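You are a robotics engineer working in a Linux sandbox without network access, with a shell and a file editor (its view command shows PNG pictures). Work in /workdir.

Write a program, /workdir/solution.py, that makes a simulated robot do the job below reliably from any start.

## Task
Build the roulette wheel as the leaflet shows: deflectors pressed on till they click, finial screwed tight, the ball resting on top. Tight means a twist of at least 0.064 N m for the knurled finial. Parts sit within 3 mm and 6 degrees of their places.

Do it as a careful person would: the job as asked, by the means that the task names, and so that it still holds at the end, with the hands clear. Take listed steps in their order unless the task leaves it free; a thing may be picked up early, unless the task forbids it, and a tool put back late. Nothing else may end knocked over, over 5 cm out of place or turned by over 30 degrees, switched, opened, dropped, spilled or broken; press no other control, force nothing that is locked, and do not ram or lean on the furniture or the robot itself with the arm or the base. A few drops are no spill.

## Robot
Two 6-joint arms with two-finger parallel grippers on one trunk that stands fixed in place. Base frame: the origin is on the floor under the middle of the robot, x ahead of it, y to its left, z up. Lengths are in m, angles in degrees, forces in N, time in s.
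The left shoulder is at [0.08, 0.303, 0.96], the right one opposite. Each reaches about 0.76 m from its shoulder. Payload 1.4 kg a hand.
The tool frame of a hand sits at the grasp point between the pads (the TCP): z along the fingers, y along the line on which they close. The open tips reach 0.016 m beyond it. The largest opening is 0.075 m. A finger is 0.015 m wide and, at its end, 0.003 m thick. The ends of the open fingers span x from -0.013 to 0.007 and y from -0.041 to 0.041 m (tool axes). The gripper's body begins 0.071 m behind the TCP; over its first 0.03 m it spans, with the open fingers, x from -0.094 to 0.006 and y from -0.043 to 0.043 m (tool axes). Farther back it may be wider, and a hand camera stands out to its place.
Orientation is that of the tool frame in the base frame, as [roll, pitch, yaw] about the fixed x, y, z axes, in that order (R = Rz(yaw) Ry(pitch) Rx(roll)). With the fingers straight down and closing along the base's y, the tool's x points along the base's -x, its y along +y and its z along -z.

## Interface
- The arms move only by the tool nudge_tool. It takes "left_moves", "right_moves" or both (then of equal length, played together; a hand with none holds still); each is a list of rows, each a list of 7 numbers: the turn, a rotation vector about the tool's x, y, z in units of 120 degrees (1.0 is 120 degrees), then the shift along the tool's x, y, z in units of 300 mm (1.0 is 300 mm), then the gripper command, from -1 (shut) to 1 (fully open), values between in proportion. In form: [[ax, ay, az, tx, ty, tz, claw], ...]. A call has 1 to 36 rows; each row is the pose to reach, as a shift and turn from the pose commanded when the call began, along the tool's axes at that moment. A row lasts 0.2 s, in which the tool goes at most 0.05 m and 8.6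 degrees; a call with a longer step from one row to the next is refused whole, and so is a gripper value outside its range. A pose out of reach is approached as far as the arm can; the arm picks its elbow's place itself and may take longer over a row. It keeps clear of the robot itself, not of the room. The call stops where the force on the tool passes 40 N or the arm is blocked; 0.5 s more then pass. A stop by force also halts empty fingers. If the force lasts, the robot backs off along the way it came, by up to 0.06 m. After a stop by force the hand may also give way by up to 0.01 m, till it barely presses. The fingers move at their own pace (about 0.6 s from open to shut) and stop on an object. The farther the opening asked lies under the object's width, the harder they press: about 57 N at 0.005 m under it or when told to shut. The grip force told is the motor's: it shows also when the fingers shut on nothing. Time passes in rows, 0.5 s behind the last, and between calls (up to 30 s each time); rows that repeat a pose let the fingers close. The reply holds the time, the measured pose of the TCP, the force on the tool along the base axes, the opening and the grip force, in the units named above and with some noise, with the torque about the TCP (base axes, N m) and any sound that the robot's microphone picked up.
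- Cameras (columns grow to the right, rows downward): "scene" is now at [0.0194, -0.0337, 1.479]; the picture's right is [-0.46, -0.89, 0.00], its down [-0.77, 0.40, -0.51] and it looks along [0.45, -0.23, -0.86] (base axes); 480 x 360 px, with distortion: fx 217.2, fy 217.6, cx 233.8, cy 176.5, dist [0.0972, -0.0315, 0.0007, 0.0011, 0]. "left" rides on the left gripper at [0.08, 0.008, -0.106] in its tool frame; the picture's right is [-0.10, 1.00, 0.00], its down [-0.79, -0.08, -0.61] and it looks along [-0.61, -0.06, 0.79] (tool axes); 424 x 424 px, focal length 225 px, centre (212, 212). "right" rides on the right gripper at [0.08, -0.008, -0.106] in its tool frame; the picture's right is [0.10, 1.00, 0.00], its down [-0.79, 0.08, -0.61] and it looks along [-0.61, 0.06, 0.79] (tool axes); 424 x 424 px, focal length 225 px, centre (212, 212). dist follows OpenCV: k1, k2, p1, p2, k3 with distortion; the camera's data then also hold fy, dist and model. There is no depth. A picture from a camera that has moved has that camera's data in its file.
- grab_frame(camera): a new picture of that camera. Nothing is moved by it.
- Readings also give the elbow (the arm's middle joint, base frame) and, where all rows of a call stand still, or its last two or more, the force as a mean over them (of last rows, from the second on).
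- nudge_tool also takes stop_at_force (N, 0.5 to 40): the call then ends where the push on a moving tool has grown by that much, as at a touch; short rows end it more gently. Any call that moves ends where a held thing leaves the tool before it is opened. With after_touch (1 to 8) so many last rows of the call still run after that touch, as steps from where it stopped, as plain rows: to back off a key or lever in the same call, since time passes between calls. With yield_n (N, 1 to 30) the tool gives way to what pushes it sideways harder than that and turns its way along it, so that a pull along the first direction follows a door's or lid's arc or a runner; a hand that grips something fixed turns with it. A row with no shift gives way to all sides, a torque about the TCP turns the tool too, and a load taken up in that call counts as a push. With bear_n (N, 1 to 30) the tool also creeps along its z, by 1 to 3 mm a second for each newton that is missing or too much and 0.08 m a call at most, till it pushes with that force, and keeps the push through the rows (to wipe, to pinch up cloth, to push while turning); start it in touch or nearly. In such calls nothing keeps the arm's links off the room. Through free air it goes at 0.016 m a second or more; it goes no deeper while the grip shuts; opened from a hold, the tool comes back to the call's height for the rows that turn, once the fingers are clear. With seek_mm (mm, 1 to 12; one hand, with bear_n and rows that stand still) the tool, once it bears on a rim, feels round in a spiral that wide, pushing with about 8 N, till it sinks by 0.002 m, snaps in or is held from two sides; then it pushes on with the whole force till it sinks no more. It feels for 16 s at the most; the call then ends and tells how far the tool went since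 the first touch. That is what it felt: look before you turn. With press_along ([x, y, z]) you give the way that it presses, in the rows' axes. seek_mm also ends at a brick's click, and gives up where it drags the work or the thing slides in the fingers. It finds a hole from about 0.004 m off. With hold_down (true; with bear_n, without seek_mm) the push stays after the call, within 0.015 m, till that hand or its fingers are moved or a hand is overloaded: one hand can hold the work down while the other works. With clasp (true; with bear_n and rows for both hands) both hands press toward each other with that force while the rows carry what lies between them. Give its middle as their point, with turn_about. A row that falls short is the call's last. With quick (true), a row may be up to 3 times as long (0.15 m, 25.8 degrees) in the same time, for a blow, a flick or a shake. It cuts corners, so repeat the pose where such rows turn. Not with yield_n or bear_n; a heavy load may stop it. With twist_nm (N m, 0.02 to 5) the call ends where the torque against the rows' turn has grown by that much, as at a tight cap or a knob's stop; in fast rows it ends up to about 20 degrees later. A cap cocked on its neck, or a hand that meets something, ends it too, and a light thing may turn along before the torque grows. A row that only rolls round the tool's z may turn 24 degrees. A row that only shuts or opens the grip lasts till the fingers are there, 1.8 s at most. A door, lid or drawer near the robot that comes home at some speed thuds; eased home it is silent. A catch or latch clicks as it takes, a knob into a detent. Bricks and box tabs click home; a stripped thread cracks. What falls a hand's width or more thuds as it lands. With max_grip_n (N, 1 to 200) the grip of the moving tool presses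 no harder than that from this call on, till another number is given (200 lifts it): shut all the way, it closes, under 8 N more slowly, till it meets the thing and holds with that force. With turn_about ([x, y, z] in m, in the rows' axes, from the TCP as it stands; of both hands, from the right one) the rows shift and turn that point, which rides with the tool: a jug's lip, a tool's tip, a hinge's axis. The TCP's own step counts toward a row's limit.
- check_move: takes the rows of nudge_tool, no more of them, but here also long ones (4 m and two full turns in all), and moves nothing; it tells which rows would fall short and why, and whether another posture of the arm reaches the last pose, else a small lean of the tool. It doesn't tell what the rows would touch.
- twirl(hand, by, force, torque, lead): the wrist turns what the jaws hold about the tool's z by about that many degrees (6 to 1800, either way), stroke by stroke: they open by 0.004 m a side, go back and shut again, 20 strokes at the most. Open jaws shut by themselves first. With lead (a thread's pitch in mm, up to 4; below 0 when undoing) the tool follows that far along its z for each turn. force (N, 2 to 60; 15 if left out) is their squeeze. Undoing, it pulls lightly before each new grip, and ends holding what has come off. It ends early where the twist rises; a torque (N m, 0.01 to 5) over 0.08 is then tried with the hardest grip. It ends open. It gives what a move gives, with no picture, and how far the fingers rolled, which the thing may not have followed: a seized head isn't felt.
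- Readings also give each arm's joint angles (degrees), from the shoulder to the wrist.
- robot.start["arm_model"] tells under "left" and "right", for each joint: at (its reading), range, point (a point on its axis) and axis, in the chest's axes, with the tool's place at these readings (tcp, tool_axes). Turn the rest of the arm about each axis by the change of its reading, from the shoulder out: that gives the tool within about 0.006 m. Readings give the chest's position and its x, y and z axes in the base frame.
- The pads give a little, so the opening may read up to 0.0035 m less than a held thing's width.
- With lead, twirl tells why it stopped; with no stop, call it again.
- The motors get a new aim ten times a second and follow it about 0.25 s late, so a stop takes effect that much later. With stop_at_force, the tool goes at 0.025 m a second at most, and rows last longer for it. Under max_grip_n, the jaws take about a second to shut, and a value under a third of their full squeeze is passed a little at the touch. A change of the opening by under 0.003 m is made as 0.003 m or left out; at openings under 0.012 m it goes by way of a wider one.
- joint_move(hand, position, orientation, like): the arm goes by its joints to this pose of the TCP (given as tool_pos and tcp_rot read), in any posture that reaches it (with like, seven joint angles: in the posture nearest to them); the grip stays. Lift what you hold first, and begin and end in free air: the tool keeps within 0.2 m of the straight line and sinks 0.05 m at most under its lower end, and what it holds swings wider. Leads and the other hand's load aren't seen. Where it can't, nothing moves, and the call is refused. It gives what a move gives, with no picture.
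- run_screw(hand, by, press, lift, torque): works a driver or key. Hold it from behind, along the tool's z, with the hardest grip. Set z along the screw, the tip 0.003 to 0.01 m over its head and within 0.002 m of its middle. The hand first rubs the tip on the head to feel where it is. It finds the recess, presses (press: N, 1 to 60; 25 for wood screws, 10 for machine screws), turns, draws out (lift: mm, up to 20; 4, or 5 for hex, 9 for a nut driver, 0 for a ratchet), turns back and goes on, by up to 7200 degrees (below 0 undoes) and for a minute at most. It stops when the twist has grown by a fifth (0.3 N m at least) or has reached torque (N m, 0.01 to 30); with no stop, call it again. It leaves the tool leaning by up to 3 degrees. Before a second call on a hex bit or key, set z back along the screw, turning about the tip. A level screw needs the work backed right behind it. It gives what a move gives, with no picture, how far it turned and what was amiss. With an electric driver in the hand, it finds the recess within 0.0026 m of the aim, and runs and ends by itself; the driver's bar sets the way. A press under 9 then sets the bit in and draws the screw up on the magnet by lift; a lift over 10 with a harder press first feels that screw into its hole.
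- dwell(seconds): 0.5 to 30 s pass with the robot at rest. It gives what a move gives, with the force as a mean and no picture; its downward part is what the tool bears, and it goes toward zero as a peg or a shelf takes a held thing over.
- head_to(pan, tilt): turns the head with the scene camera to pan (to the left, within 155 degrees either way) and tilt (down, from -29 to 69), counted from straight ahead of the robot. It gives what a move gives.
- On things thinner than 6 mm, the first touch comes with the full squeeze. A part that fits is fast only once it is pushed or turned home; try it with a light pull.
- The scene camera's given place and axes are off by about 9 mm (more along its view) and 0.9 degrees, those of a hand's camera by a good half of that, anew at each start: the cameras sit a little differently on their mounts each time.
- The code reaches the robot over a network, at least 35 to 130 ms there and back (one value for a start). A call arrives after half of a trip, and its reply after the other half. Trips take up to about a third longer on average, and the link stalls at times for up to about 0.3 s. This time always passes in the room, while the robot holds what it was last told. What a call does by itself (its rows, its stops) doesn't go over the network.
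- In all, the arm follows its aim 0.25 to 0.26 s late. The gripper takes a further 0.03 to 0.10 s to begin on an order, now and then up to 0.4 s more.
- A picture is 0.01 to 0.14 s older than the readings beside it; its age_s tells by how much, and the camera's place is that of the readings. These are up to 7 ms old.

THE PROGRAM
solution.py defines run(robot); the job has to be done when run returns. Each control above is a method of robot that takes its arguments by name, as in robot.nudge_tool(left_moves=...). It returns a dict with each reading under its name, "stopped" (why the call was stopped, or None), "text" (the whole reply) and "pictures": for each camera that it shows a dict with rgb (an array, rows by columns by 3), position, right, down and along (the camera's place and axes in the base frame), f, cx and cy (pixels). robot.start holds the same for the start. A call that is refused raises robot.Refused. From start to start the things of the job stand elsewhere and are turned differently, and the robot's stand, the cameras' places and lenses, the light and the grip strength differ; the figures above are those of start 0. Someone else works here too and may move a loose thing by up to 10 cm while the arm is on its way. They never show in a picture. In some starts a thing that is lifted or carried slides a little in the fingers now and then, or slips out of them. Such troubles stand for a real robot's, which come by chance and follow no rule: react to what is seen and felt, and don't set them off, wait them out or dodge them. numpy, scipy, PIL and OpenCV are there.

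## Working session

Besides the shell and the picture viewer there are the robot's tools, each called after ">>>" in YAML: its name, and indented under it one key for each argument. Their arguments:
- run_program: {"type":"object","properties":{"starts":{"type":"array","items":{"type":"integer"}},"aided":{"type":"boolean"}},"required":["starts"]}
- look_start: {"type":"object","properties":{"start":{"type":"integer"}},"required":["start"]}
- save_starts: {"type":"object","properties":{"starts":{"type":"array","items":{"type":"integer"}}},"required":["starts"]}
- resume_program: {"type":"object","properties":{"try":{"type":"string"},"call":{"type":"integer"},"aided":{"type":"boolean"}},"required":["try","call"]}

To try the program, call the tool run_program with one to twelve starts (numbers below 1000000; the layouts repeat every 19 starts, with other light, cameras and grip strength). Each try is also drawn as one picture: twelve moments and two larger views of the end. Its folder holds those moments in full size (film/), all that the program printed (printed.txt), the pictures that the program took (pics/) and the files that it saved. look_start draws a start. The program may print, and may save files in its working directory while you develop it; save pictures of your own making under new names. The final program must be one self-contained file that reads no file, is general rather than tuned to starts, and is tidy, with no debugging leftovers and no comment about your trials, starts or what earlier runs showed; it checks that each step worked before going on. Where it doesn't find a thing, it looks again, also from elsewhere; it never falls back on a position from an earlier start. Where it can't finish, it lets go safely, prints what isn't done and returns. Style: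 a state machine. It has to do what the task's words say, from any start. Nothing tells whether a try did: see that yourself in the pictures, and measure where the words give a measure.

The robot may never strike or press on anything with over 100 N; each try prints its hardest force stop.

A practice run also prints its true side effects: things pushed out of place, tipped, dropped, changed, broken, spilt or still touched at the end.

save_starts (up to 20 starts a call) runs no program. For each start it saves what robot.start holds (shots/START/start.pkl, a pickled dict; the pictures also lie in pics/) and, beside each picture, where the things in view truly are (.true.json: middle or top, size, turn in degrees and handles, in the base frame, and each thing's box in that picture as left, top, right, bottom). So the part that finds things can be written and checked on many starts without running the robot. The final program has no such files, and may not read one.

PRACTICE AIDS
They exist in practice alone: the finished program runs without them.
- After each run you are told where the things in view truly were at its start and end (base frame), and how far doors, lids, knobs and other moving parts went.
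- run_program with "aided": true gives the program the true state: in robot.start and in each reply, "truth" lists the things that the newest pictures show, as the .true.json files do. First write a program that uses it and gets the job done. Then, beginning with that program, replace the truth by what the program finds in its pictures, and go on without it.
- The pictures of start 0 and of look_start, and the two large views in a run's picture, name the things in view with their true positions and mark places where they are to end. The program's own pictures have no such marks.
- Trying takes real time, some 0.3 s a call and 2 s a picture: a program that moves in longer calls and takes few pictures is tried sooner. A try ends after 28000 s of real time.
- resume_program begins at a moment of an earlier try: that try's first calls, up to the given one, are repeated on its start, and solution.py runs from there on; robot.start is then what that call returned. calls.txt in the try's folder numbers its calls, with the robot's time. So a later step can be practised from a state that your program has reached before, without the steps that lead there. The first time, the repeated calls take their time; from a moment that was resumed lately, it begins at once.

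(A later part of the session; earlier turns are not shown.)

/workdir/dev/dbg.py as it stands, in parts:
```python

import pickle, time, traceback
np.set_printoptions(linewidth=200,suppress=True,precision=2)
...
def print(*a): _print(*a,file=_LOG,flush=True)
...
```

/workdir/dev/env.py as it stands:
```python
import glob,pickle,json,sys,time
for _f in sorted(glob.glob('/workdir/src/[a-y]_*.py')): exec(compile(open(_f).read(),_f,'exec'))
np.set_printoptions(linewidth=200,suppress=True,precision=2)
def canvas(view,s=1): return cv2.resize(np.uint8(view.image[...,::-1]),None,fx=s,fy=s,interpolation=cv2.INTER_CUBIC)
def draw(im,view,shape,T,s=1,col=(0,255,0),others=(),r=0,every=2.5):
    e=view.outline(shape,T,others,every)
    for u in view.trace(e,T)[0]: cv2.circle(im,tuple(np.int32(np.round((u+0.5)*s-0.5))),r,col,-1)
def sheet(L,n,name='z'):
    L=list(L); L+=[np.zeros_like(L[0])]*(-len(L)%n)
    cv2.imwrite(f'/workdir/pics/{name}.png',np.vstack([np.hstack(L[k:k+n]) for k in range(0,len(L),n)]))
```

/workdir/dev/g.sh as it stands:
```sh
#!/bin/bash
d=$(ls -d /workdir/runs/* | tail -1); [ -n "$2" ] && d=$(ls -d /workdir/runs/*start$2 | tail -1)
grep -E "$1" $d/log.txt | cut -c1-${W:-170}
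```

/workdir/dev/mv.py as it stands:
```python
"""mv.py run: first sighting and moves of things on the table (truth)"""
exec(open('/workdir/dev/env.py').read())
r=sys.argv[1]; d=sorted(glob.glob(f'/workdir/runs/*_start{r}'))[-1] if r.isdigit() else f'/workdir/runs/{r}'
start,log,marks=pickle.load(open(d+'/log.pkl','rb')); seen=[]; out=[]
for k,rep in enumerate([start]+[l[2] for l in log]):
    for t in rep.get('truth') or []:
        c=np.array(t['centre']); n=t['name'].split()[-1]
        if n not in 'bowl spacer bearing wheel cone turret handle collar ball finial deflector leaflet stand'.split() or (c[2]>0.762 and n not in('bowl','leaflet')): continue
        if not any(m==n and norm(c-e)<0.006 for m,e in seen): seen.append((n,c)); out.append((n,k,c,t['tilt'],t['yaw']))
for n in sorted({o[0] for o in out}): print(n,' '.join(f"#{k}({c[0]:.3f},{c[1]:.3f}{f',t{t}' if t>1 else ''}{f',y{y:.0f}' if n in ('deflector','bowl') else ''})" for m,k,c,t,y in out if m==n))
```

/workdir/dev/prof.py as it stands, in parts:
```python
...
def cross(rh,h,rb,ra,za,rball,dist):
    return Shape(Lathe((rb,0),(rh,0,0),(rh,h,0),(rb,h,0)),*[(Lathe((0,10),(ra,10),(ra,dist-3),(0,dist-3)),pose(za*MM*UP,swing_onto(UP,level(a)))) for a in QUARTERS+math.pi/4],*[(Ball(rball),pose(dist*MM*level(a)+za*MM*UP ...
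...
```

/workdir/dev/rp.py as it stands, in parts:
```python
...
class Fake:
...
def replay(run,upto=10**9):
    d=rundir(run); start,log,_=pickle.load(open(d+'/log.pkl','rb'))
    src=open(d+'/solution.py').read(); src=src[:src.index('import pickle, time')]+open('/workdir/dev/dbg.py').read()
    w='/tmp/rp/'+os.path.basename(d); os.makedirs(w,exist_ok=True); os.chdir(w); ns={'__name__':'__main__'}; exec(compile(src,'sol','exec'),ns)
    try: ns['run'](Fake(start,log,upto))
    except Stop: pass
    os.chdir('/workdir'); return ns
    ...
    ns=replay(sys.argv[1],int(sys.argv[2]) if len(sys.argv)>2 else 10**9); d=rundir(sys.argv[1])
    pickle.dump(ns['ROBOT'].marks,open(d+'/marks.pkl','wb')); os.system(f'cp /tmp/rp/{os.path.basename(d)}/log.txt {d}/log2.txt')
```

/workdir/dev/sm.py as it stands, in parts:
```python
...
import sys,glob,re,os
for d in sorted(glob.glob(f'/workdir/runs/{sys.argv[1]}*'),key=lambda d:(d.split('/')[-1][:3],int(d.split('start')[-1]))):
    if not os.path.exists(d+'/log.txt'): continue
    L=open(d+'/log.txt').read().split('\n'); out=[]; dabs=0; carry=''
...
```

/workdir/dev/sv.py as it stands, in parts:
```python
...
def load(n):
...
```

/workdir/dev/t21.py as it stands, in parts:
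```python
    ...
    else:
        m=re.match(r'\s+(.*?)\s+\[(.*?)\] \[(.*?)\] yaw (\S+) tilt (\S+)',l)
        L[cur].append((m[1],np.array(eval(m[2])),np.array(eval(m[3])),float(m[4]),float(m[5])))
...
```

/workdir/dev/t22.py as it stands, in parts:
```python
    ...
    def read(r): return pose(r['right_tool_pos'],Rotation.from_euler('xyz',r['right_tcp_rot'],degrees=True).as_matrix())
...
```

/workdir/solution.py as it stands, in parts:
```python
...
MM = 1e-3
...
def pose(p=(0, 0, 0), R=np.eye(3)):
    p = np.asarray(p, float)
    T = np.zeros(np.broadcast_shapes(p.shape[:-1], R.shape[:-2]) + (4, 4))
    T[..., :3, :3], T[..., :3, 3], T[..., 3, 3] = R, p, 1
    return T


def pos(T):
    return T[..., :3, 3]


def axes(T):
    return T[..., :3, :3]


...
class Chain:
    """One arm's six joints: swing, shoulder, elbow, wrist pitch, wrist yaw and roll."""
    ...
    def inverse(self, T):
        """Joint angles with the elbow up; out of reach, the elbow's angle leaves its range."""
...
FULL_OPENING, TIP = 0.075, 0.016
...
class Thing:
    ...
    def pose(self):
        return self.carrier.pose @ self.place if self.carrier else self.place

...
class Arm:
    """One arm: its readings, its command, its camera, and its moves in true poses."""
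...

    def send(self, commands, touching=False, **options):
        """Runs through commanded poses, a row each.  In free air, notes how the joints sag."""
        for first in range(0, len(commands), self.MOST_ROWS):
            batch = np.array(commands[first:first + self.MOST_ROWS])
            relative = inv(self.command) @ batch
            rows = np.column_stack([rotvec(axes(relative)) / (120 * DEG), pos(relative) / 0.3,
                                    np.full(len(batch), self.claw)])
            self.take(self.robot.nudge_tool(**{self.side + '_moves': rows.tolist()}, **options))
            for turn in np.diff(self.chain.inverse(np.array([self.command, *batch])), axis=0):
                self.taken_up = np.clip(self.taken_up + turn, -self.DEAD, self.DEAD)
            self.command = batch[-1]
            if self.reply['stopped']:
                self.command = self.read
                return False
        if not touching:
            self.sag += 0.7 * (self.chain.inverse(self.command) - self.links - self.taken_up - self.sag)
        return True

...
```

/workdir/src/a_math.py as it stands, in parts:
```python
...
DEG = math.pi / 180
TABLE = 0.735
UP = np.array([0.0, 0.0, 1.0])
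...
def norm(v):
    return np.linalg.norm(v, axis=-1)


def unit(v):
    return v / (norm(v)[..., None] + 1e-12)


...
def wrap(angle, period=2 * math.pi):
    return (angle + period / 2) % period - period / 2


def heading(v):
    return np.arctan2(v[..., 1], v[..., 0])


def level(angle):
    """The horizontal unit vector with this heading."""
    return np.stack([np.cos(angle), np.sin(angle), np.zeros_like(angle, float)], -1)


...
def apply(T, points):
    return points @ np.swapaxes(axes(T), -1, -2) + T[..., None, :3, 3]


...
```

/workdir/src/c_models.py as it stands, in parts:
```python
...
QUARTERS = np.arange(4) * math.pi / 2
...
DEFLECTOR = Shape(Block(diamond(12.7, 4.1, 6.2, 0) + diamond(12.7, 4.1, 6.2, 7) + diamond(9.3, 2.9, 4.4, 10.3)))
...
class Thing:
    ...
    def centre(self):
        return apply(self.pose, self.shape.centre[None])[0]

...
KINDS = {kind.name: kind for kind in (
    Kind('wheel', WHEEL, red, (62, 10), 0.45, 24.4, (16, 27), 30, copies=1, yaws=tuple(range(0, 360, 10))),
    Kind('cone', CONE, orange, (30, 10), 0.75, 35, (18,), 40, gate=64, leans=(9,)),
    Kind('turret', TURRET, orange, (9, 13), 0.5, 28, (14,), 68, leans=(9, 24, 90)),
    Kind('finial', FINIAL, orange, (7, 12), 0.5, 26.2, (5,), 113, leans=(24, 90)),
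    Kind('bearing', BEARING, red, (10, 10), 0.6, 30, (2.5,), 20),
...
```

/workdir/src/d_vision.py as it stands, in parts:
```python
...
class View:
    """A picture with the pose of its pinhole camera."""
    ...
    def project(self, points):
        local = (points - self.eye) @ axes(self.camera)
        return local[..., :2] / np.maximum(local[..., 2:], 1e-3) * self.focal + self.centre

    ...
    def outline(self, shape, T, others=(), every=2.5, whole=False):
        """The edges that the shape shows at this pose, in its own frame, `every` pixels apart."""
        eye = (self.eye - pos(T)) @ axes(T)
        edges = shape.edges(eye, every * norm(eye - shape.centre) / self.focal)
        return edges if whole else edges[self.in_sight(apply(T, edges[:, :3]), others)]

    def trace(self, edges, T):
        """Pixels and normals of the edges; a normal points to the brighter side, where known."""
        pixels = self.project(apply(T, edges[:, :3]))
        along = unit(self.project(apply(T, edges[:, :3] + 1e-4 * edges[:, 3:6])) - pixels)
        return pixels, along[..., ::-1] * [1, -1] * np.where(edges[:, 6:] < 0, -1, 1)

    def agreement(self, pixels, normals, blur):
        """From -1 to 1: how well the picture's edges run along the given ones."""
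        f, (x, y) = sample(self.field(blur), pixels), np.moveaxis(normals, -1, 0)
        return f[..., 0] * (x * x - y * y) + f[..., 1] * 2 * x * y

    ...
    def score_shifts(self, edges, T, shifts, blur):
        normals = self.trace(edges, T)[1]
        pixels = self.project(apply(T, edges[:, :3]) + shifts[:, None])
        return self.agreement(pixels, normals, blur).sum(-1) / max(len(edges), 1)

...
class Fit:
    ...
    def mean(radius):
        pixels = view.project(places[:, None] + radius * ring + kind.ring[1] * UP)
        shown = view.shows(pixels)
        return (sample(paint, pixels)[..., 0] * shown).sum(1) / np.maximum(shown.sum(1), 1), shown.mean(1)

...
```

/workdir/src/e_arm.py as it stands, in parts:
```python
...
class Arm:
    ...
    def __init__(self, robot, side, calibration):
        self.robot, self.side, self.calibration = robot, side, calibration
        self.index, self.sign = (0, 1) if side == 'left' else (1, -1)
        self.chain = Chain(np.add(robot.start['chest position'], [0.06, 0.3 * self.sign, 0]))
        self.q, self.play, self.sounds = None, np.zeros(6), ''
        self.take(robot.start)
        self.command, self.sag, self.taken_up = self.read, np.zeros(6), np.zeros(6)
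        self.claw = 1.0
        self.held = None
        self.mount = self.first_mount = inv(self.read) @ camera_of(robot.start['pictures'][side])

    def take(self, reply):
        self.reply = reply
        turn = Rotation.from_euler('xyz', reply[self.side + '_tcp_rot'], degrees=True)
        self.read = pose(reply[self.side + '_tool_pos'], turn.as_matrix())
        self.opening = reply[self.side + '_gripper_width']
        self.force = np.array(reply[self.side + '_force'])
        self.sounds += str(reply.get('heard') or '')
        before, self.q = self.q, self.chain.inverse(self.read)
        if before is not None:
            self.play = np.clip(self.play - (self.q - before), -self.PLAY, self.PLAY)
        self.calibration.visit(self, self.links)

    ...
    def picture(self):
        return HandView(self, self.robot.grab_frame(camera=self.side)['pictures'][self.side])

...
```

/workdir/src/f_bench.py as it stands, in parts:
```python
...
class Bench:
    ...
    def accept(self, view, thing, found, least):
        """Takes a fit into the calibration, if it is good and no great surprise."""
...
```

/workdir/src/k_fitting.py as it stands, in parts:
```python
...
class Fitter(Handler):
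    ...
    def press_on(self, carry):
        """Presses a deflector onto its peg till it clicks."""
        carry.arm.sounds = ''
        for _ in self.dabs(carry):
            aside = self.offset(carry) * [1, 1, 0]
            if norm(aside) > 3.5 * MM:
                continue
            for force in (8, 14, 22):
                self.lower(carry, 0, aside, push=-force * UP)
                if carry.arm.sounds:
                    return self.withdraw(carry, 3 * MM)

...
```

```bash
cd /workdir; cat > dev/eng.py <<'E'
"""eng.py 'glob' name [min dabs]: true vs estimated offsets at each dab, in the hand's horizontal axes (x toward the camera)"""
exec(open('/workdir/dev/env.py').read())
import re,os
def vec(l): return [np.array(s.split(),float) for s in re.findall(r'\[(.*?)\]',l)]
for d in sorted(glob.glob('/workdir/runs/'+sys.argv[1])):
    start,log,_=pickle.load(open(d+'/log.pkl','rb')); f=d+'/log2.txt' if os.path.exists(d+'/log2.txt') else d+'/log.txt'
    L=open(f).read().split('\n'); out=[]; name=''
    for i,l in enumerate(L):
        if l.startswith('carry'): name=l.split()[1]
        if l.startswith('STATE FIT'): out.append([])
        if l.startswith('dab') and name==sys.argv[2]:
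            k=int(l.split('#')[1]); est=vec(l)[0]; est2=vec(L[i+1])[0]
            n,kw,r,_=log[k-1]; side=kw['camera']
            bw=[t for q in log[:k] for t in q[2].get('truth') or [] if 'bowl' in t['name']][-1]
            S=sorted([t for t in r['truth'] if {'cross':'handle'}.get(name,name) in t['name']],key=lambda t:norm(np.subtract(t['centre'],r[side+'_tool_pos'])))
            if not S: continue
            c=np.array(S[0]['centre']); goals=np.array(bw['centre'])+(0.104 if name=='deflector' else 0)*level(QUARTERS+bw['yaw']*DEG); e=(c-goals[norm(goals-c).argmin()])*[1,1,0]
            R=Rotation.from_euler('xyz',r[side+'_tcp_rot'],degrees=True).as_matrix(); x=unit(R[:,0]*[1,1,0]); y=np.cross(x,UP)
            K=KINDS[name]; h=(c[2]-TABLE-K.seat-K.height/2)*1e3
            out[-1].append(f"#{k} true {e@x*1e3:4.1f},{e@y*1e3:4.1f} h{h:4.1f} t{S[0]['tilt']} y{wrap(S[0]['yaw']-bw['yaw'],180):.0f}| est {est@x:4.1f},{est@y:4.1f} h{est[2]:4.1f} -> {est2@x:4.1f},{est2@y:4.1f} Fz{r[side+'_force'][2]:.0f}")
    print(os.path.basename(d))
    for o in [o for o in out if len(o)>=int((sys.argv+[1])[3])]: print('  *','\n    '.join(o))
E
python3 dev/eng.py '035*' deflector
```

```text
Traceback (most recent call last):
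  File "/workdir/dev/eng.py", line 15, in <module>
    S=sorted([t for t in r['truth'] if {'cross':'handle'}.get(name,name) in t['name']],key=lambda t:norm(np.subtract(t['centre'],r[side+'_tool_pos'])))
  File "/workdir/dev/eng.py", line 15, in <lambda>
    S=sorted([t for t in r['truth'] if {'cross':'handle'}.get(name,name) in t['name']],key=lambda t:norm(np.subtract(t['centre'],r[side+'_tool_pos'])))
                                                                                                                                 ~^^^^^^^^^^^^^^^^^^
KeyError: 'right_tool_pos'
```

```bash
cd /workdir; sed -i "s/n,kw,r,_=log\[k-1\]; side=kw\['camera'\]/n,kw,r,_=log[k-1]; side=kw['camera']; r={**log[k-2][2],**r}/" dev/eng.py; python3 dev/eng.py '035*' deflector
```

```text
035_start0
  * #94 true -0.1, 1.0 h 4.7 t1 y1| est  0.1, 0.6 h 5.1 ->  0.8, 0.6 Fz6
  * #130 true -1.1, 0.9 h 4.7 t1 y0| est  0.8,-0.7 h 6.3 ->  0.5,-0.7 Fz5
  * #198 true -0.4, 3.0 h 5.7 t1 y2| est -1.4, 3.4 h 5.1 -> -0.7, 3.4 Fz8
    #206 true  0.4,-3.0 h 5.7 t0 y1| est  0.6,-2.7 h 6.0 ->  0.6,-2.7 Fz10
    #214 true -1.2, 1.9 h 5.7 t1 y-1| est -0.9, 1.7 h 6.1 -> -0.9, 1.7 Fz10
    #225 true  3.1,-0.6 h 5.7 t0 y0| est  2.7,-0.7 h 6.0 ->  2.7,-0.7 Fz11
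    #238 true -3.1, 0.7 h 5.7 t1 y0| est -3.1, 1.2 h 6.1 -> -3.2, 1.2 Fz10
    #248 true  0.9, 1.1 h 5.7 t1 y0| est  0.8, 1.5 h 5.8 ->  0.8, 1.5 Fz9
    #259 true  0.3,-3.0 h 5.7 t0 y0| est  0.8,-2.6 h 6.0 ->  0.8,-2.6 Fz10
    #270 true  3.0, 0.3 h 5.7 t1 y-1| est  2.4, 0.7 h 5.7 ->  2.4, 0.7 Fz10
    #277 true -3.1, 0.7 h 5.7 t1 y0| est -3.4, 0.6 h 6.0 -> -3.4, 0.6 Fz10
    #285 true  1.3,-2.9 h 5.7 t1 y0| est  1.1,-2.1 h 5.8 ->  1.1,-2.1 Fz9
  * #337 true -0.1, 1.0 h 4.7 t1 y1| est -0.3, 1.0 h 4.3 ->  0.9, 1.0 Fz8
  * #377 true  1.0, 0.1 h 1.7 t1 y1| est -1.3,-0.2 h 1.3 -> -1.3,-0.2 Fz2
035_start1
  * #113 true -0.0, 1.4 h 1.7 t2 y0| est -0.4,-0.1 h 0.7 -> -0.4,-0.1 Fz4
  * #149 true -1.1, 1.5 h 4.7 t0 y1| est -0.0, 1.3 h 5.5 ->  0.3, 1.2 Fz5
  * #179 true -0.4, 0.9 h 0.7 t0 y0| est -0.5, 0.3 h 1.1 -> -0.5, 0.3 Fz7
  * #213 true  1.4, 0.0 h 1.7 t2 y0| est -1.2, 0.2 h 0.4 -> -1.2, 0.2 Fz3
035_start12
  * #130 true  0.0,-0.2 h 4.7 t1 y0| est  0.1, 0.7 h 5.2 ->  0.6, 0.6 Fz7
  * #175 true -1.1, 1.1 h 5.7 t1 y1| est -0.8, 0.7 h 5.0 ->  0.1, 0.7 Fz6
  * #210 true  0.8, 1.0 h 5.7 t0 y2| est -0.9, 1.1 h 4.0 ->  1.4, 0.9 Fz9
  * #276 true -0.2,-0.0 h 4.7 t1 y0| est  0.1, 0.2 h 4.3 ->  1.3, 0.1 Fz5
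035_start14
  * #94 true -2.9, 2.3 h 5.7 t1 y-2| est -0.6, 1.3 h 6.8 -> -1.2, 1.4 Fz4
    #102 true -0.0,-1.8 h 5.7 t3 y1| est  0.2,-1.9 h 6.3 -> -0.1,-1.9 Fz5
    #110 true -1.0, 2.2 h 5.7 t1 y0| est -0.9, 2.2 h 6.2 -> -1.0, 2.2 Fz5
    #118 true  2.0,-0.8 h 5.7 t1 y0| est  3.0,-1.1 h 6.0 ->  3.0,-1.1 Fz6
    #126 true -2.0, 2.2 h 5.7 t1 y-1| est -2.3, 1.7 h 6.0 -> -2.3, 1.7 Fz4
    #133 true -2.0, 2.2 h 5.7 t1 y-1| est -1.3, 2.2 h 5.9 -> -1.3, 2.2 Fz5
    #143 true  0.9,-2.8 h 5.7 t1 y-1| est  1.3,-3.5 h 6.0 ->  1.3,-3.5 Fz5
    #152 true  2.0, 0.2 h 5.7 t1 y0| est  2.6,-0.0 h 5.8 ->  2.6,-0.0 Fz6
    #159 true -3.0,-0.8 h 5.7 t1 y-1| est -2.7,-1.4 h 5.8 -> -2.7,-1.4 Fz7
    #167 true -0.0, 1.2 h 1.7 t1 y1| est  0.2, 0.5 h 1.2 ->  0.2, 0.5 Fz4
  * #207 true -0.0, 0.2 h 4.7 t1 y0| est -1.2,-0.7 h 3.8 ->  0.6,-0.9 Fz5
  * #241 true -0.2,-0.0 h 1.7 t2 y2| est -0.7,-0.0 h-0.3 -> -0.7,-0.0 Fz4
  * #287 true -0.2,-0.0 h 3.7 t1 y0| est  0.5,-0.4 h 4.1 ->  1.8,-0.6 Fz1
035_start18
  * #106 true  0.0, 0.0 h 1.7 t1 y0| est  0.5, 0.7 h 1.5 ->  0.5, 0.7 Fz5
  * #144 true  1.0,-1.0 h 4.7 t0 y-1| est -0.3,-1.0 h 4.5 ->  1.0,-1.0 Fz5
  * #180 true -1.0, 2.0 h 5.7 t1 y1| est -1.7, 2.6 h 5.8 -> -1.5, 2.6 Fz12
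    #190 true  0.0, 0.0 h-0.3 t0 y0| est  0.2,-0.0 h 0.2 ->  0.2,-0.0 Fz7
  * #253 true  1.1, 0.9 h 4.7 t1 y-2| est -0.5, 1.1 h 3.7 ->  1.1, 1.0 Fz4
035_start5
  * #105 true -2.1,-0.6 h 5.7 t1 y1| est -1.9,-0.5 h 6.5 -> -2.4,-0.4 Fz7
    #115 true  1.8, 0.7 h 5.7 t0 y1| est  1.2, 1.1 h 6.0 ->  1.2, 1.1 Fz10
    #122 true -0.1,-0.5 h-0.3 t0 y0| est -0.8, 0.2 h 0.4 -> -0.8, 0.2 Fz3
  * #152 true -1.1,-0.5 h 4.7 t3 y-1| est -0.7,-0.7 h 5.7 -> -0.4,-0.8 Fz8
  * #185 true -0.7, 1.8 h 5.7 t1 y1| est -0.0, 2.1 h 6.2 -> -0.2, 2.1 Fz14
    #198 true  0.4, 0.9 h 4.7 t2 y2| est  0.3, 0.5 h 4.7 ->  0.3, 0.5 Fz13
  * #415 true  0.6, 0.2 h 1.7 t2 y-1| est  0.1, 0.6 h 1.8 ->  0.1, 0.6 Fz2
```

```bash
cd /workdir; cat > /tmp/t.py <<'E'
exec(open('/workdir/dev/env.py').read())
def show(run,a,b):
    d=sorted(glob.glob(f'/workdir/runs/*_start{run}'))[-1]
    start,log,_=pickle.load(open(d+'/log.pkl','rb'))
    side='right'; ch=Chain([0.06,-0.3,0.96])
    def T(r): return pose(r[side+'_tool_pos'],Rotation.from_euler('xyz',r[side+'_tcp_rot'],degrees=True).as_matrix())
    ns={}; 
    sys.path.insert(0,'/workdir/dev'); import rp
    cmds={}
    src=open(d+'/solution.py').read()
    class F(rp.Fake): pass
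    import builtins
    src=src[:src.index('import pickle, time')]+open('/workdir/dev/dbg.py').read()+'''
_send=Arm.send
CM={}
def _s(self,*a,**k):
    r=_send(self,*a,**k); CM[len(ROBOT.log)]=(self.chain.inverse(self.command),self.q.copy(),self.sag.copy(),self.taken_up.copy(),self.pose,k,len(a[0])); return r
Arm.send=_s
'''
    import os; os.makedirs('/tmp/rp/x',exist_ok=True); os.chdir('/tmp/rp/x'); ns={'__name__':'m'}; exec(compile(src,'sol','exec'),ns)
    try: ns['run'](rp.Fake(start,log,b))
    except rp.Stop: pass
    CM=ns['CM']; ref=CM[max(k for k in CM if k<=a)]
    print('q',ref[1]/DEG)
    for k in sorted(CM):
        if k>=a:
            c,q,s,t,P,o,n=CM[k]; print(k,n,'T' if o.get('touching') else ' ','cmd',(c-ref[1])/DEG,'cmd-q',(c-q)/DEG,'sag',s/DEG,'tip',(pos(P@pose([0,0,TIP]))-pos(ref[4]@pose([0,0,TIP])))@axes(ref[4])/MM)
show(int(sys.argv[1]),int(sys.argv[2]),int(sys.argv[3]))
E
cp /tmp/t.py dev/cq.py; OMP_NUM_THREADS=1 python3 dev/cq.py 14 89 135
```

```text
q [-26.84  35.53  96.16  43.84  -0.14  65.19]
89 5   cmd [-0.21 -0.41 -0.25  0.98  0.18  0.28] cmd-q [-0.21 -0.41 -0.25  0.98  0.18  0.28] sag [-0.04 -0.69 -0.52  1.18  0.03  0.12] tip [0. 0. 0.]
90 1   cmd [-0.26 -0.9  -0.03  0.85  0.05 -0.01] cmd-q [-0.18 -0.88 -0.06  0.86  0.06 -0.13] sag [-0.04 -0.71 -0.33  1.06  0.02  0.02] tip [-0.45 -0.17  0.01]
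91 1   cmd [-0.26 -1.16  0.17  0.73 -0.1  -0.32] cmd-q [-0.16 -0.91 -0.62  1.36 -0.14 -0.32] sag [-0.03 -0.62 -0.66  1.37 -0.01 -0.09] tip [ 0.23 -1.59  1.43]
92 1   cmd [-0.18 -0.73 -0.52  1.32 -0.39 -0.42] cmd-q [-0.15 -0.49 -0.87  1.46 -0.09 -0.18] sag [-0.02 -0.6  -0.68  1.34  0.05 -0.03] tip [-0.56 -1.41 -0.1 ]
93 5 T cmd [-0.1   0.84  0.78 -1.22 -0.1  -0.1 ] cmd-q [-0.22  0.79  0.1   0.04  0.08  0.01] sag [-0.02 -0.6  -0.68  1.34  0.05 -0.03] tip [-1.36  0.46  3.27]
95 6 T cmd [ 1.57  2.28  2.06 -1.33 -4.22 -1.92] cmd-q [ 0.43  2.28  1.26  0.35 -1.87 -0.37] sag [-0.02 -0.6  -0.68  1.34  0.05 -0.03] tip [-2.16 -0.15  3.78]
96 5 T cmd [ 1.58  3.9   3.02 -1.17 -5.26 -2.01] cmd-q [ 0.46  3.58  2.44  0.4  -2.71 -0.25] sag [-0.02 -0.6  -0.68  1.34  0.05 -0.03] tip [-2.73 -0.58  5.12]
97 6 T cmd [ 1.58  6.06  4.3  -0.97 -6.64 -1.7 ] cmd-q [ 0.34  5.66  3.4   0.86 -3.68  0.05] sag [-0.02 -0.6  -0.68  1.34  0.05 -0.03] tip [-2.75 -1.93  7.06]
98 10 T cmd [ 1.66 -2.02  0.93  0.09 -2.36 -1.27] cmd-q [ 0.03 -1.13 -0.44  1.25  0.12 -0.12] sag [-0.02 -0.6  -0.68  1.34  0.05 -0.03] tip [ 1.44 -2.46  0.29]
99 1   cmd [ 1.4  -2.02  0.75 -0.19 -2.65 -1.7 ] cmd-q [ 0.01 -0.8  -0.8   1.42 -0.18  0.04] sag [-0.09 -0.52 -0.64  1.49 -0.02  0.14] tip [ 0.68 -1.25 -1.02]
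100 1   cmd [ 1.07 -1.56  0.61  0.25 -2.93 -1.09] cmd-q [-0.24 -0.43 -0.81  1.62 -0.09  0.03] sag [-0.1  -0.55 -0.63  1.48  0.04 -0.06] tip [ 0.06 -1.69 -0.83]
101 5 T cmd [ 1.03 -0.08  1.97 -2.3  -2.61 -1.74] cmd-q [-0.19  0.68  0.27 -0.52  0.12 -0.35] sag [-0.1  -0.55 -0.63  1.48  0.04 -0.06] tip [ 0.05 -3.    2.66]
103 5 T cmd [-0.12  2.48  1.82 -0.68 -1.93 -1.84] cmd-q [-0.    2.47  0.68  0.6  -1.6   0.21] sag [-0.1  -0.55 -0.63  1.48  0.04 -0.06] tip [-0.7  -4.2   3.75]
104 5 T cmd [ 0.45  4.07  3.12 -0.68 -3.58 -1.49] cmd-q [ 0.29  3.7   2.25  0.33 -3.04  0.18] sag [-0.1  -0.55 -0.63  1.48  0.04 -0.06] tip [-0.55 -4.41  4.95]
105 5 T cmd [ 0.45  6.21  4.37 -0.67 -5.4  -1.62] cmd-q [ 0.22  5.68  3.41  0.46 -4.44 -0.11] sag [-0.1  -0.55 -0.63  1.48  0.04 -0.06] tip [-1.04 -5.21  6.62]
106 10 T cmd [ 0.66 -0.9  -0.8   1.54 -0.26 -1.05] cmd-q [ 0.07 -0.81 -0.86  1.37  0.07 -0.03] sag [-0.1  -0.55 -0.63  1.48  0.04 -0.06] tip [ 1.52 -1.76 -1.15]
107 1   cmd [ 0.66 -0.73 -0.8   1.26 -0.69 -1.48] cmd-q [-0.03 -0.6  -0.92  1.26 -0.12 -0.23] sag [-0.15 -0.48 -0.71  1.42 -0.   -0.06] tip [ 1.74 -1.38 -1.04]
108 1   cmd [ 0.39 -0.39 -0.88  1.2  -0.81 -1.48] cmd-q [ 0.03 -0.23 -1.01  1.4  -0.26  0.2 ] sag [-0.13 -0.44 -0.8   1.5  -0.05  0.24] tip [ 1.05 -0.96 -1.14]
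109 5 T cmd [ 0.26  1.1   0.37 -0.94 -0.86 -0.75] cmd-q [-0.09  0.79  0.15  0.12 -0.34  0.65] sag [-0.13 -0.44 -0.8   1.5  -0.05  0.24] tip [0.19 0.95 2.44]
111 5 T cmd [-0.89  4.35 -0.94  1.16 -0.21 -2.42] cmd-q [-0.21  2.75  0.29  0.77 -1.44 -0.32] sag [-0.13 -0.44 -0.8   1.5  -0.05  0.24] tip [-1.14 -0.27  3.81]
112 5 T cmd [-0.67  5.96  0.08  0.73 -1.71 -2.51] cmd-q [-0.13  3.83  1.83 -0.07 -2.85 -0.36] sag [-0.13 -0.44 -0.8   1.5  -0.05  0.24] tip [-1.16 -0.21  5.14]
113 6 T cmd [-0.44  8.12  1.58  0.51 -3.69 -2.65] cmd-q [ 0.    5.78  3.26 -0.14 -4.66 -0.39] sag [-0.13 -0.44 -0.8   1.5  -0.05  0.24] tip [-1.17 -0.79  6.83]
114 10 T cmd [-0.29 -0.14 -1.28  2.53  1.76 -2.24] cmd-q [ 0.05 -1.09 -0.53  1.52  0.08 -0.22] sag [-0.13 -0.44 -0.8   1.5  -0.05  0.24] tip [ 2.26 -3.15  0.89]
115 1   cmd [-0.09 -0.28 -1.05  2.16  1.67 -1.63] cmd-q [ 0.06 -0.89 -0.64  1.36  0.01  0.2 ] sag [-0.09 -0.53 -0.72  1.5  -0.07  0.09] tip [ 3.48 -2.83 -0.05]
116 1   cmd [-0.05 -0.38 -1.17  2.16  1.56 -2.19] cmd-q [ 0.15 -0.97 -0.74  1.41 -0.16 -0.11] sag [-0.05 -0.61 -0.68  1.54 -0.11  0.07] tip [ 3.44 -2.54 -0.22]
117 5 T cmd [-0.01  1.43  0.02 -0.02  1.26 -2.21] cmd-q [ 0.19  0.71  0.06 -0.1  -0.42 -0.13] sag [-0.05 -0.61 -0.68  1.54 -0.11  0.07] tip [ 3.5  -2.54  2.31]
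119 5 T cmd [ 0.95  1.47  2.64 -0.84 -2.65  0.01] cmd-q [ 0.29  1.88  0.89  0.79 -2.03  0.2 ] sag [-0.05 -0.61 -0.68  1.54 -0.11  0.07] tip [ 2.49 -3.32  3.36]
120 5 T cmd [ 0.95  3.69  3.58 -0.79 -3.94 -0.09] cmd-q [ 0.14  3.84  1.9   0.79 -2.85 -0.14] sag [-0.05 -0.61 -0.68  1.54 -0.11  0.07] tip [ 2.38 -3.86  4.99]
121 5 T cmd [ 0.95  5.83  4.84 -0.73 -5.13 -0.67] cmd-q [ 0.22  5.6   3.36  0.67 -3.9  -0.44] sag [-0.05 -0.61 -0.68  1.54 -0.11  0.07] tip [ 2.23 -4.7   6.67]
122 10 T cmd [ 0.44 -1.39 -0.16  1.25 -0.47 -0.47] cmd-q [-0.03 -0.93 -0.39  0.96  0.08 -0.01] sag [-0.05 -0.61 -0.68  1.54 -0.11  0.07] tip [ 1.99 -2.08 -2.75]
123 1   cmd [-0.16 -0.5  -0.49  1.13 -0.48 -0.85] cmd-q [-0.19 -0.15 -0.76  1.14  0.09 -0.04] sag [-0.05 -0.51 -0.61  1.24 -0.09  0.12] tip [-1.01 -2.73 -1.74]
124 1   cmd [-0.14 -0.41 -0.53  0.84 -0.46 -0.62] cmd-q [-0.22 -0.21 -0.75  0.94  0.12 -0.06] sag [-0.05 -0.53 -0.59  1.13 -0.08  0.01] tip [-1.14 -2.28 -0.93]
125 5 T cmd [-0.13  0.83  0.84 -1.51 -0.45 -0.92] cmd-q [-0.16  0.57  0.45 -0.37  0.04 -0.2 ] sag [-0.05 -0.53 -0.59  1.13 -0.08  0.01] tip [-1.87 -0.23  2.88]
127 5 T cmd [-0.77  3.79  0.03  0.22 -0.97 -1.78] cmd-q [-0.11  2.76  0.37  0.73 -1.47 -0.06] sag [-0.05 -0.53 -0.59  1.13 -0.08  0.01] tip [-2.8  -1.1   3.72]
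128 5 T cmd [-0.52  5.4   0.96 -0.14 -2.38 -1.45] cmd-q [ 0.14  3.65  2.08 -0.36 -3.33  0.34] sag [-0.05 -0.53 -0.59  1.13 -0.08  0.01] tip [-1.39 -0.71  4.95]
129 6 T cmd [-0.24  7.55  2.57 -0.24 -4.76 -1.58] cmd-q [ 0.29  5.67  3.53 -0.3  -5.28 -0.1 ] sag [-0.05 -0.53 -0.59  1.13 -0.08  0.01] tip [-1.73 -1.51  6.61]
130 10 T cmd [-0.24 -0.62 -0.5   1.55  0.71 -1.35] cmd-q [ 0.18 -1.05 -0.45  1.15 -0.33 -0.11] sag [-0.05 -0.53 -0.59  1.13 -0.08  0.01] tip [ 0.61 -3.94  0.44]
131 1   cmd [ 0.05 -0.53 -1.01  1.47  0.39 -0.97] cmd-q [ 0.18 -0.89 -0.71  1.04 -0.47  0.11] sag [ 0.02 -0.61 -0.55  1.03 -0.36 -0.05] tip [ 1.21 -1.69 -0.99]
132 5 T cmd [ 0.11  1.27  0.35 -0.98  0.11 -1.29] cmd-q [ 0.27  0.74  0.22  0.01 -0.5   0.14] sag [ 0.02 -0.61 -0.55  1.03 -0.36 -0.05] tip [-0.73  0.38  2.45]
134 5 T cmd [ 0.48  3.12  1.21 -0.68 -2.71 -0.2 ] cmd-q [ 0.36  2.46  1.01  0.31 -2.47  0.3 ] sag [ 0.02 -0.61 -0.55  1.03 -0.36 -0.05] tip [-1.35 -0.17  3.84]
135 5 T cmd [ 0.48  4.74  2.15 -0.66 -4.01 -0.3 ] cmd-q [ 0.27  3.81  2.17  0.14 -3.32  0.02] sag [ 0.02 -0.61 -0.55  1.03 -0.36 -0.05] tip [-1.94 -0.61  4.98]
```

```bash
cd /workdir; python3 dev/mv.py 5; W=130 dev/g.sh "carry|gripped|found|PICK:|see defl|settled" 5 | awk '{n=split($0,a,"#"); if (a[n]+0>=40 && a[n]+0<275) print}' | grep -v "^see.*#[0-3][0-9]$" | head -90
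```

```text
ball #0(0.325,-0.521)
bearing #0(0.261,-0.614)
bowl #0(0.373,-0.337,y-87)
collar #0(0.434,-0.157)
cone #0(0.412,-0.030)
deflector #0(0.564,-0.089,y-168) #0(0.558,-0.189,y-37) #0(0.617,-0.031,y94) #0(0.558,-0.128,y0) #387(0.474,-0.098,y51) #388(0.476,-0.097,y51)
finial #0(0.560,0.004)
handle #0(0.449,0.101)
leaflet #7(0.706,-0.302)
spacer #0(0.316,-0.609)
stand #0(0.325,-0.521)
turret #0(0.321,-0.115)
wheel #0(0.497,-0.670)
found turret 1.04 [ 0.32 -0.12  0.75] 0.01 #40
found finial 0.73 [0.57 0.   0.75] 0.02 #40
found bearing 1.17 [ 0.26 -0.61  0.74] 0.00 #44
found collar 1.22 [ 0.44 -0.16  0.74] 0.00 #48
found ball 1.53 [ 0.33 -0.52  0.75] 0.00 #52
found spacer 1.30 [ 0.32 -0.61  0.74] 0.01 #54
found cross 0.80 [0.46 0.1  0.74] 0.01 #54
found deflector 0.72 [ 0.56 -0.19  0.74] 0.01 #54
found deflector 0.70 [ 0.56 -0.13  0.74] 0.01 #54
see deflector 0.71 95 1.11 [ 0.39 -0.64  0.32 -0.61  0.53 -0.14] #58
see deflector 0.90 90 3.25 [-0.23 -0.15  0.9   1.36  0.5  -1.43] #58
see deflector 0.67 90 0.76 [ 0.13  0.14  0.18 -0.13  0.73 -0.83] #58
found deflector 0.55 [ 0.57 -0.09  0.74] 0.02 #58
see deflector 0.46 91 8.85 [-0.03 -1.79 -2.08  0.29 -0.02  5.43] #60
found deflector 0.51 [ 0.35 -0.64  0.74] 0.00 #60
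carry deflector 1.09 right 1.00 seat [0.1  0.   0.05] #60
see deflector 0.39 92 4.82 [ 0.88 -2.21 -2.66  0.08  0.24  2.39] #62
carry deflector 1.08 right 1.00 seat [0.1  0.   0.05] #62
see deflector 0.48 96 3.39 [ 0.37 -0.21 -1.81  0.14  0.48  2.05] #65
settled [-0.93  2.27 -1.5   0.61  0.32  0.04] #66
see deflector 0.42 111 5.73 [ 1.27 -2.23 -3.12  0.81  0.35 -0.16] #67
settled [-0.38  0.   -0.56  0.02  0.01 -0.01] #69
see deflector 0.45 127 3.31 [ 0.48 -0.69 -2.55  0.16  0.32  0.1 ] #70
settled [-0.28  0.01  0.71  0.03  0.02 -0.07] #72
see deflector 0.37 127 2.62 [ 0.5  -0.75 -0.48  0.45  0.   -0.79] #73
gripped 0.00 37.30 [-0.27  0.32  0.5  -0.04 -0.14 -0.07] #74
carry deflector 1.37 right 13.00 seat [0.1  0.   0.05] #76
see deflector 0.82 87 2.58 [ 0.15  0.71  0.46  0.85  0.43 -1.45] #78
see deflector 0.56 71 2.60 [-0.97 -1.03  1.56  0.2   0.85 -2.06] #78
see deflector 0.66 86 3.22 [-1.88 -1.25  2.81  0.41 -0.04 -1.78] #78
carry deflector 1.37 right 13.00 seat [0.1  0.   0.05] #78
see deflector 0.72 101 1.41 [ 0.   -0.14 -0.39  0.73  0.24 -1.02] #81
settled [ 0.59 -0.8   0.1  -0.13 -0.04 -0.13] #82
see deflector 0.85 117 0.88 [-0.16 -0.17  0.06  0.64  0.15 -0.37] #83
settled [ 0.17 -0.56  0.92 -0.14  0.08 -0.28] #84
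see deflector 0.90 123 0.82 [-0.46  0.23  0.92  0.19  0.19 -0.34] #85
settled [ 0.68 -0.19  1.01 -0.07  0.1  -0.01] #86
see deflector 0.81 124 1.12 [-0.25  0.23  0.72  0.25  0.19 -0.39] #87
gripped 11.40 53.40 [ 0.03  0.28 -0.89 -0.23 -0.13  0.14] #88
carry deflector 1.58 right 17.00 seat [-0.1   0.    0.05] #128
see deflector 0.76 89 1.24 [-0.69 -0.42  1.16 -0.33  0.56 -1.04] #130
see deflector 0.66 87 1.17 [-0.82 -0.85  1.49 -0.29 -0.29 -1.  ] #130
carry deflector 1.58 right 17.00 seat [-0.1   0.    0.05] #130
see deflector 0.65 103 1.70 [-1.45  0.78  1.11 -0.36  0.48  0.22] #133
settled [-0.07 -0.21  0.76  0.06 -0.21 -0.03] #134
see deflector 0.74 116 2.45 [-1.58  0.64  1.13  0.03  0.08  0.57] #135
settled [ 0.8  -0.92 -0.29 -0.09 -0.05 -0.01] #136
see deflector 0.70 122 2.53 [-1.5  -0.21  1.81  0.18 -0.26 -0.69] #137
settled [-0.06 -0.46 -0.55 -0.04  0.19  0.04] #138
see deflector 0.81 122 7.62 [-1.59 -0.92  1.17  0.12 -0.16 -0.68] #139
gripped 11.40 53.00 [-0.35 -0.4  -0.68  0.15 -0.17  0.23] #140
carry deflector 2.50 right 21.00 seat [-0.   -0.1   0.05] #158
see deflector 0.64 90 1.44 [-0.75  0.84  0.29  0.67  0.72  0.06] #160
carry deflector 2.50 right 21.00 seat [-0.   -0.1   0.05] #160
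see deflector 0.63 103 1.93 [-0.67  0.11  0.9   0.04  0.61 -1.24] #163
settled [ 1.62 -0.8   0.7   0.07 -0.11  0.04] #164
see deflector 0.55 115 3.47 [-1.49 -0.1   2.22  0.27 -0.1  -1.  ] #165
settled [ 0.48  0.51  1.09  0.12 -0.02 -0.1 ] #166
see deflector 0.64 117 3.39 [-0.35 -0.42 -0.59  0.83 -0.2  -0.14] #167
settled [ 0.43 -0.09  0.97 -0.05 -0.05  0.06] #172
see deflector 0.69 120 4.22 [-0.75 -0.73  0.9   0.96 -0.48 -0.95] #173
gripped 11.40 53.10 [ 1.83 -0.63  0.45  0.13  0.19  0.32] #174
carry deflector 3.72 right 1.00 seat [0.   0.1  0.05] #204
see deflector 0.39 92 3.65 [ 0.07 -1.1  -3.17  0.52  0.53  1.64] #206
carry deflector 3.71 right 1.00 seat [0.   0.1  0.05] #206
see deflector 0.52 96 1.39 [-0.08 -0.77  0.39  0.15  0.47 -0.12] #209
settled [ 0.52 -0.09 -0.19  0.13  0.07 -0.07] #210
see deflector 0.44 112 2.29 [ 0.75  0.06 -1.76  0.12  0.43 -0.02] #211
settled [-0.39 -0.24 -0.01  0.22  0.16 -0.22] #212
see deflector 0.44 122 4.96 [ 1.32 -1.13 -3.42  0.29  0.14  0.37] #213
settled [-0.1  -0.72  0.73 -0.04  0.12  0.02] #217
see deflector 0.40 127 2.34 [-0.27  0.34 -0.82  0.07  0.32 -0.21] #218
gripped 0.00 36.20 [ 1.51  0.4   1.34 -0.08  0.19  0.03] #219
carry deflector 4.87 right 1.00 table [ 0.45 -0.11  0.73] #221
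see deflector 0.48 102 13.65 [-2.94  1.52  9.74 -0.97  1.16  0.82] #223
carry deflector 4.86 right 1.00 table [ 0.39 -0.14  0.73] #223
see deflector 0.32 96 6.30 [-0.95 -1.79 -1.53  0.13  0.11  0.56] #226
carry deflector 5.01 right 1.00 table [ 0.39 -0.56  0.73] #227
see deflector 0.59 92 5.90 [-0.96  1.9   2.95  0.07  0.76  2.2 ] #229
carry deflector 5.03 right 1.00 table [ 0.41 -0.53  0.73] #229
see deflector 0.26 95 9.74 [ 2.74  0.59 -0.67 -0.28  0.17 -1.08] #232
carry deflector 6.84 right 1.00 table [ 0.26 -0.5   0.73] #233
see deflector 0.42 92 26.68 [-5.62 -1.75 -0.88 -0.05  0.23  0.84] #235
carry deflector 6.85 right 1.00 table [ 0.39 -0.53  0.73] #235
see deflector 0.31 95 5.30 [ 1.52 -2.21 -1.23 -0.39  0.16  0.7 ] #238
carry deflector 7.03 right 1.00 table [ 0.27 -0.53  0.73] #239
see deflector 0.49 92 2.89 [ 2.08 -0.49 -0.93  0.45 -0.02  0.76] #241
carry deflector 7.08 right 1.00 table [ 0.45 -0.53  0.73] #241
see deflector 0.26 95 11.01 [ 2.69  1.22 -0.66 -0.15  0.24 -1.18] #244
carry deflector 7.97 right 1.00 seat [0.   0.1  0.05] #245
```

```bash
cd /workdir; cat > dev/ds.py <<'E'
"""collects accept() marks with labels from the truth"""
exec(open('/workdir/dev/env.py').read())
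import os
def collect(pattern):
    out=[]
    for d in sorted(glob.glob('/workdir/runs/'+pattern)):
        if not os.path.exists(d+'/log.pkl'): continue
        start,log,marks=pickle.load(open(d+'/log.pkl','rb'))
        if os.path.exists(d+'/marks.pkl'): marks=pickle.load(open(d+'/marks.pkl','rb'))
        for call,name,cam,prior,found,score in marks:
            if name not in KINDS or not score or log[call-1][0]!='grab_frame': continue
            r=log[call-1][2]; p=list(r['pictures'].values())[0]
            c=apply(found,KINDS[name].shape.centre[None])[0]
            T=[t for t in r['truth'] if {'cross':'handle'}.get(name,name)==t['name'].split()[-1]]
            err=min([norm((c-t['centre'])[:2]) for t in T],default=1)
            out.append(dict(run=os.path.basename(d),call=call,name=name,cam=cam,T=found,score=score,err=err,pic=p,c=c))
    return out
def viewof(m): p=m['pic']; return View(p['rgb'],m['cam'],p['f'],(p['cx']-.5,p['cy']-.5))
def crop(m,S=130,k=2.2,text=''):
    v=viewof(m); u=v.project(m['c']); h=k*v.focal*KINDS[m['name']].shape.reach/norm(v.eye-m['c']); s=S/2/h
    im=cv2.warpAffine(np.uint8(255*(m['pic']['rgb'][...,::-1]/255)**0.8),np.array([[-s,0,S/2+s*u[0]],[0,-s,S/2+s*u[1]]]),(S,S),flags=cv2.INTER_CUBIC)
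    cv2.putText(im,text,(2,12),0,0.42,(0,255,0) if m['err']<0.025 else (0,0,255)); return im
E
cat > /tmp/t.py <<'E'
exec(open('/workdir/dev/ds.py').read())
M=collect('03[2-5]*')
for n in KINDS:
    a=np.array([m['score'] for m in M if m['name']==n and m['err']<0.025]); b=np.array([m['score'] for m in M if m['name']==n and m['err']>=0.025])
    print(n,len(a),np.percentile(a,[2,10,25,50,90]),len(b),np.sort(b)[::-1][:10])
D=[m for m in M if m['name']=='deflector']
F=sorted([m for m in D if m['err']>=0.025],key=lambda m:-m['score'])[:60:2]
T=sorted([m for m in D if m['err']<0.025],key=lambda m:m['score']); T=T[10:len(T):len(T)//30][:30]
sheet([crop(m,text=f"{m['score']:.2f} {m['run'][9:]}#{m['call']}") for m in F+T],10)
E
python3 /tmp/t.py
```

```text
wheel 61 [0.38 0.52 0.67 0.82 0.92] 3 [0.91 0.79 0.62]
cone 79 [1.03 1.13 1.2  1.24 1.37] 1 [1.15]
turret 131 [0.82 1.01 1.09 1.13 1.27] 0 []
finial 52 [0.63 0.65 0.68 0.79 1.05] 1 [0.59]
bearing 53 [0.64 0.78 0.87 1.08 1.28] 2 [1.07 0.58]
collar 70 [0.7  0.86 0.96 1.09 1.31] 0 []
ball 46 [1.4  1.44 1.49 1.53 1.66] 2 [1.54 1.5 ]
spacer 48 [0.85 1.06 1.17 1.36 1.45] 2 [1.32 1.24]
cross 53 [0.46 0.65 0.69 0.77 0.88] 0 []
deflector 443 [0.39 0.51 0.57 0.64 0.76] 160 [0.65 0.63 0.61 0.61 0.61 0.59 0.58 0.58 0.57 0.55]
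```

View /workdir/pics/z.png

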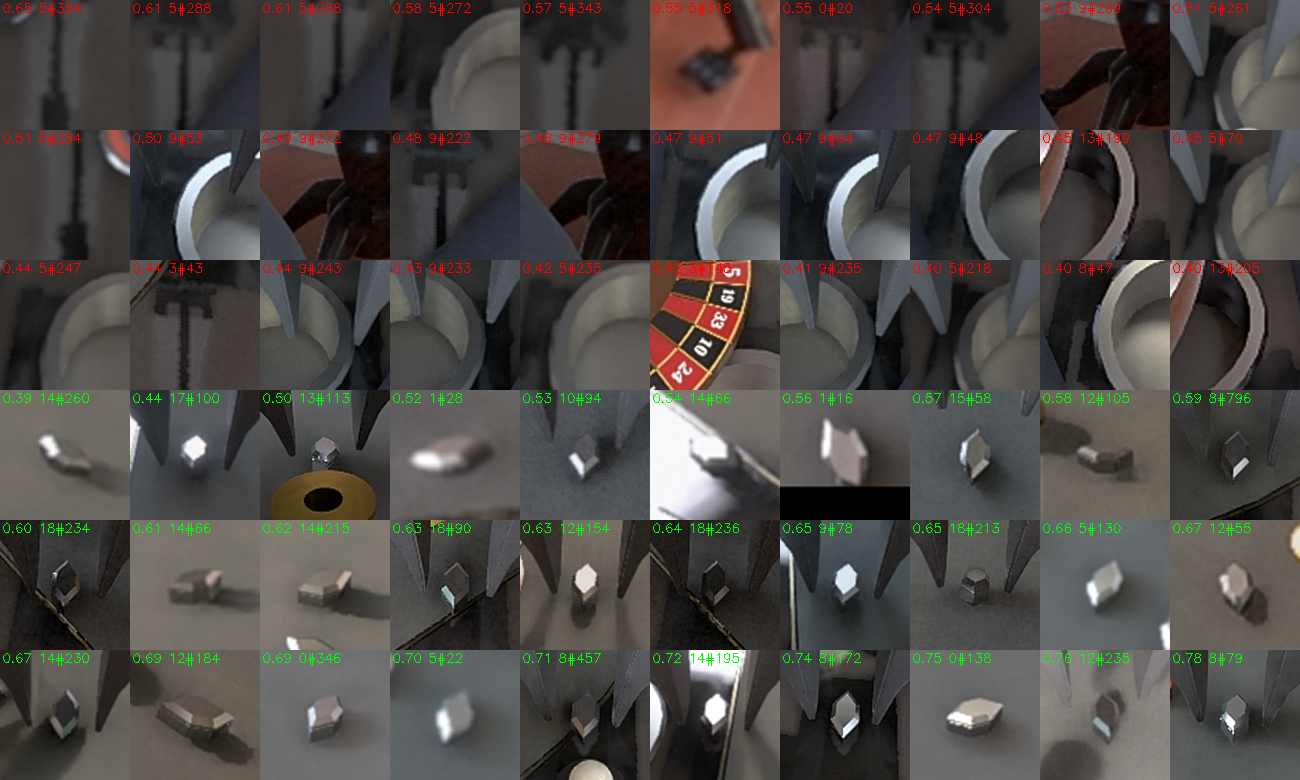

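```bash
cd /workdir; cat > /tmp/t.py <<'E'
exec(open('/workdir/dev/ds.py').read())
M=[m for m in collect('03[2-5]*') if m['name']=='deflector' and m['score']>0.33]
X=[];Y=[]
for m in M:
    v=viewof(m); T=m['T']; e=v.outline(DEFLECTOR,T)
    if len(e)<15: continue
    px,nm=v.trace(e,T); a=v.agreement(px,nm,0.7); s=a.mean()
    ring=lambda r: v.score_shifts(e,T,r*MM*level(np.arange(48)*math.pi/24),0.7)
    r6,r10,r16,r22=[ring(r).max() for r in (6,10,16,22)]
    ang=np.arctan2(nm[:,1],nm[:,0])
    dirs=np.arange(12)*math.pi/12; w=np.cos(ang[:,None]-dirs)**4
    f2=((w*a[:,None]).sum(0)/w.sum(0)).min()
    f3=(np.cos(ang[:,None]-dirs)**2*a[:,None]).mean(0).min()*2
    pts=apply(T,e[:,:3])-m['c']; az=heading(pts); w=np.maximum(np.cos(az[:,None]-np.arange(8)*math.pi/4),0)**4
    f4=((w*a[:,None]).sum(0)/(w.sum(0)+1e-6)).min()
    X.append([s,r6,r10,r16,r22,f2,f3,f4,len(e)]); Y.append(m['err']<0.025); m['x']=X[-1]
X=np.array(X);Y=np.array(Y); pickle.dump((X,Y),open('/tmp/xy.pkl','wb'))
def rep(n,f):
    t,fl=f[Y],f[~Y]; print(n,'true',np.percentile(t,[1,3,10,50]),'false',np.percentile(fl,[50,90,97,100]),'auc',(t[:,None]>fl).mean().round(4))
print(Y.sum(),(~Y).sum())
s,r6,r10,r16,r22,f2,f3,f4,n=X.T
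for k,f in dict(s=s,d6=s-r6,d10=s-r10,d16=s-r16,d22=s-r22,dall=s-X[:,1:5].max(1),h10=s-r10/2,f2=f2,f3=f3,f4=f4,f2d=f2-r10/2,f24=np.minimum(f2,f4),f2p4=f2+f4).items(): rep(k,f)
E
python3 /tmp/t.py
```

```text
438 83
s true [0.36 0.42 0.51 0.64] false [0.44 0.56 0.61 0.64] auc 0.9129
d6 true [0.07 0.17 0.23 0.37] false [0.07 0.17 0.2  0.27] auc 0.9832
d10 true [0.12 0.19 0.27 0.43] false [0.11 0.18 0.24 0.31] auc 0.9842
d16 true [0.14 0.22 0.28 0.43] false [0.11 0.22 0.33 0.37] auc 0.9782
d22 true [0.16 0.21 0.31 0.45] false [0.14 0.3  0.38 0.45] auc 0.9586
dall true [0.07 0.14 0.21 0.35] false [0.05 0.14 0.18 0.23] auc 0.9848
h10 true [0.25 0.31 0.39 0.54] false [0.27 0.37 0.41 0.46] auc 0.9679
f2 true [-0.1  -0.04  0.09  0.46] false [-0.    0.21  0.26  0.34] auc 0.9288
f3 true [0.06 0.1  0.17 0.33] false [0.08 0.15 0.18 0.26] auc 0.9686
f4 true [0.06 0.14 0.23 0.41] false [0.13 0.27 0.4  0.52] auc 0.9273
f2d true [-0.24 -0.15 -0.01  0.36] false [-0.18  0.04  0.09  0.21] auc 0.9529
f24 true [-0.1  -0.05  0.08  0.37] false [-0.02  0.16  0.22  0.27] auc 0.934
f2p4 true [0.02 0.24 0.41 0.85] false [0.12 0.41 0.52 0.74] auc 0.9615
```

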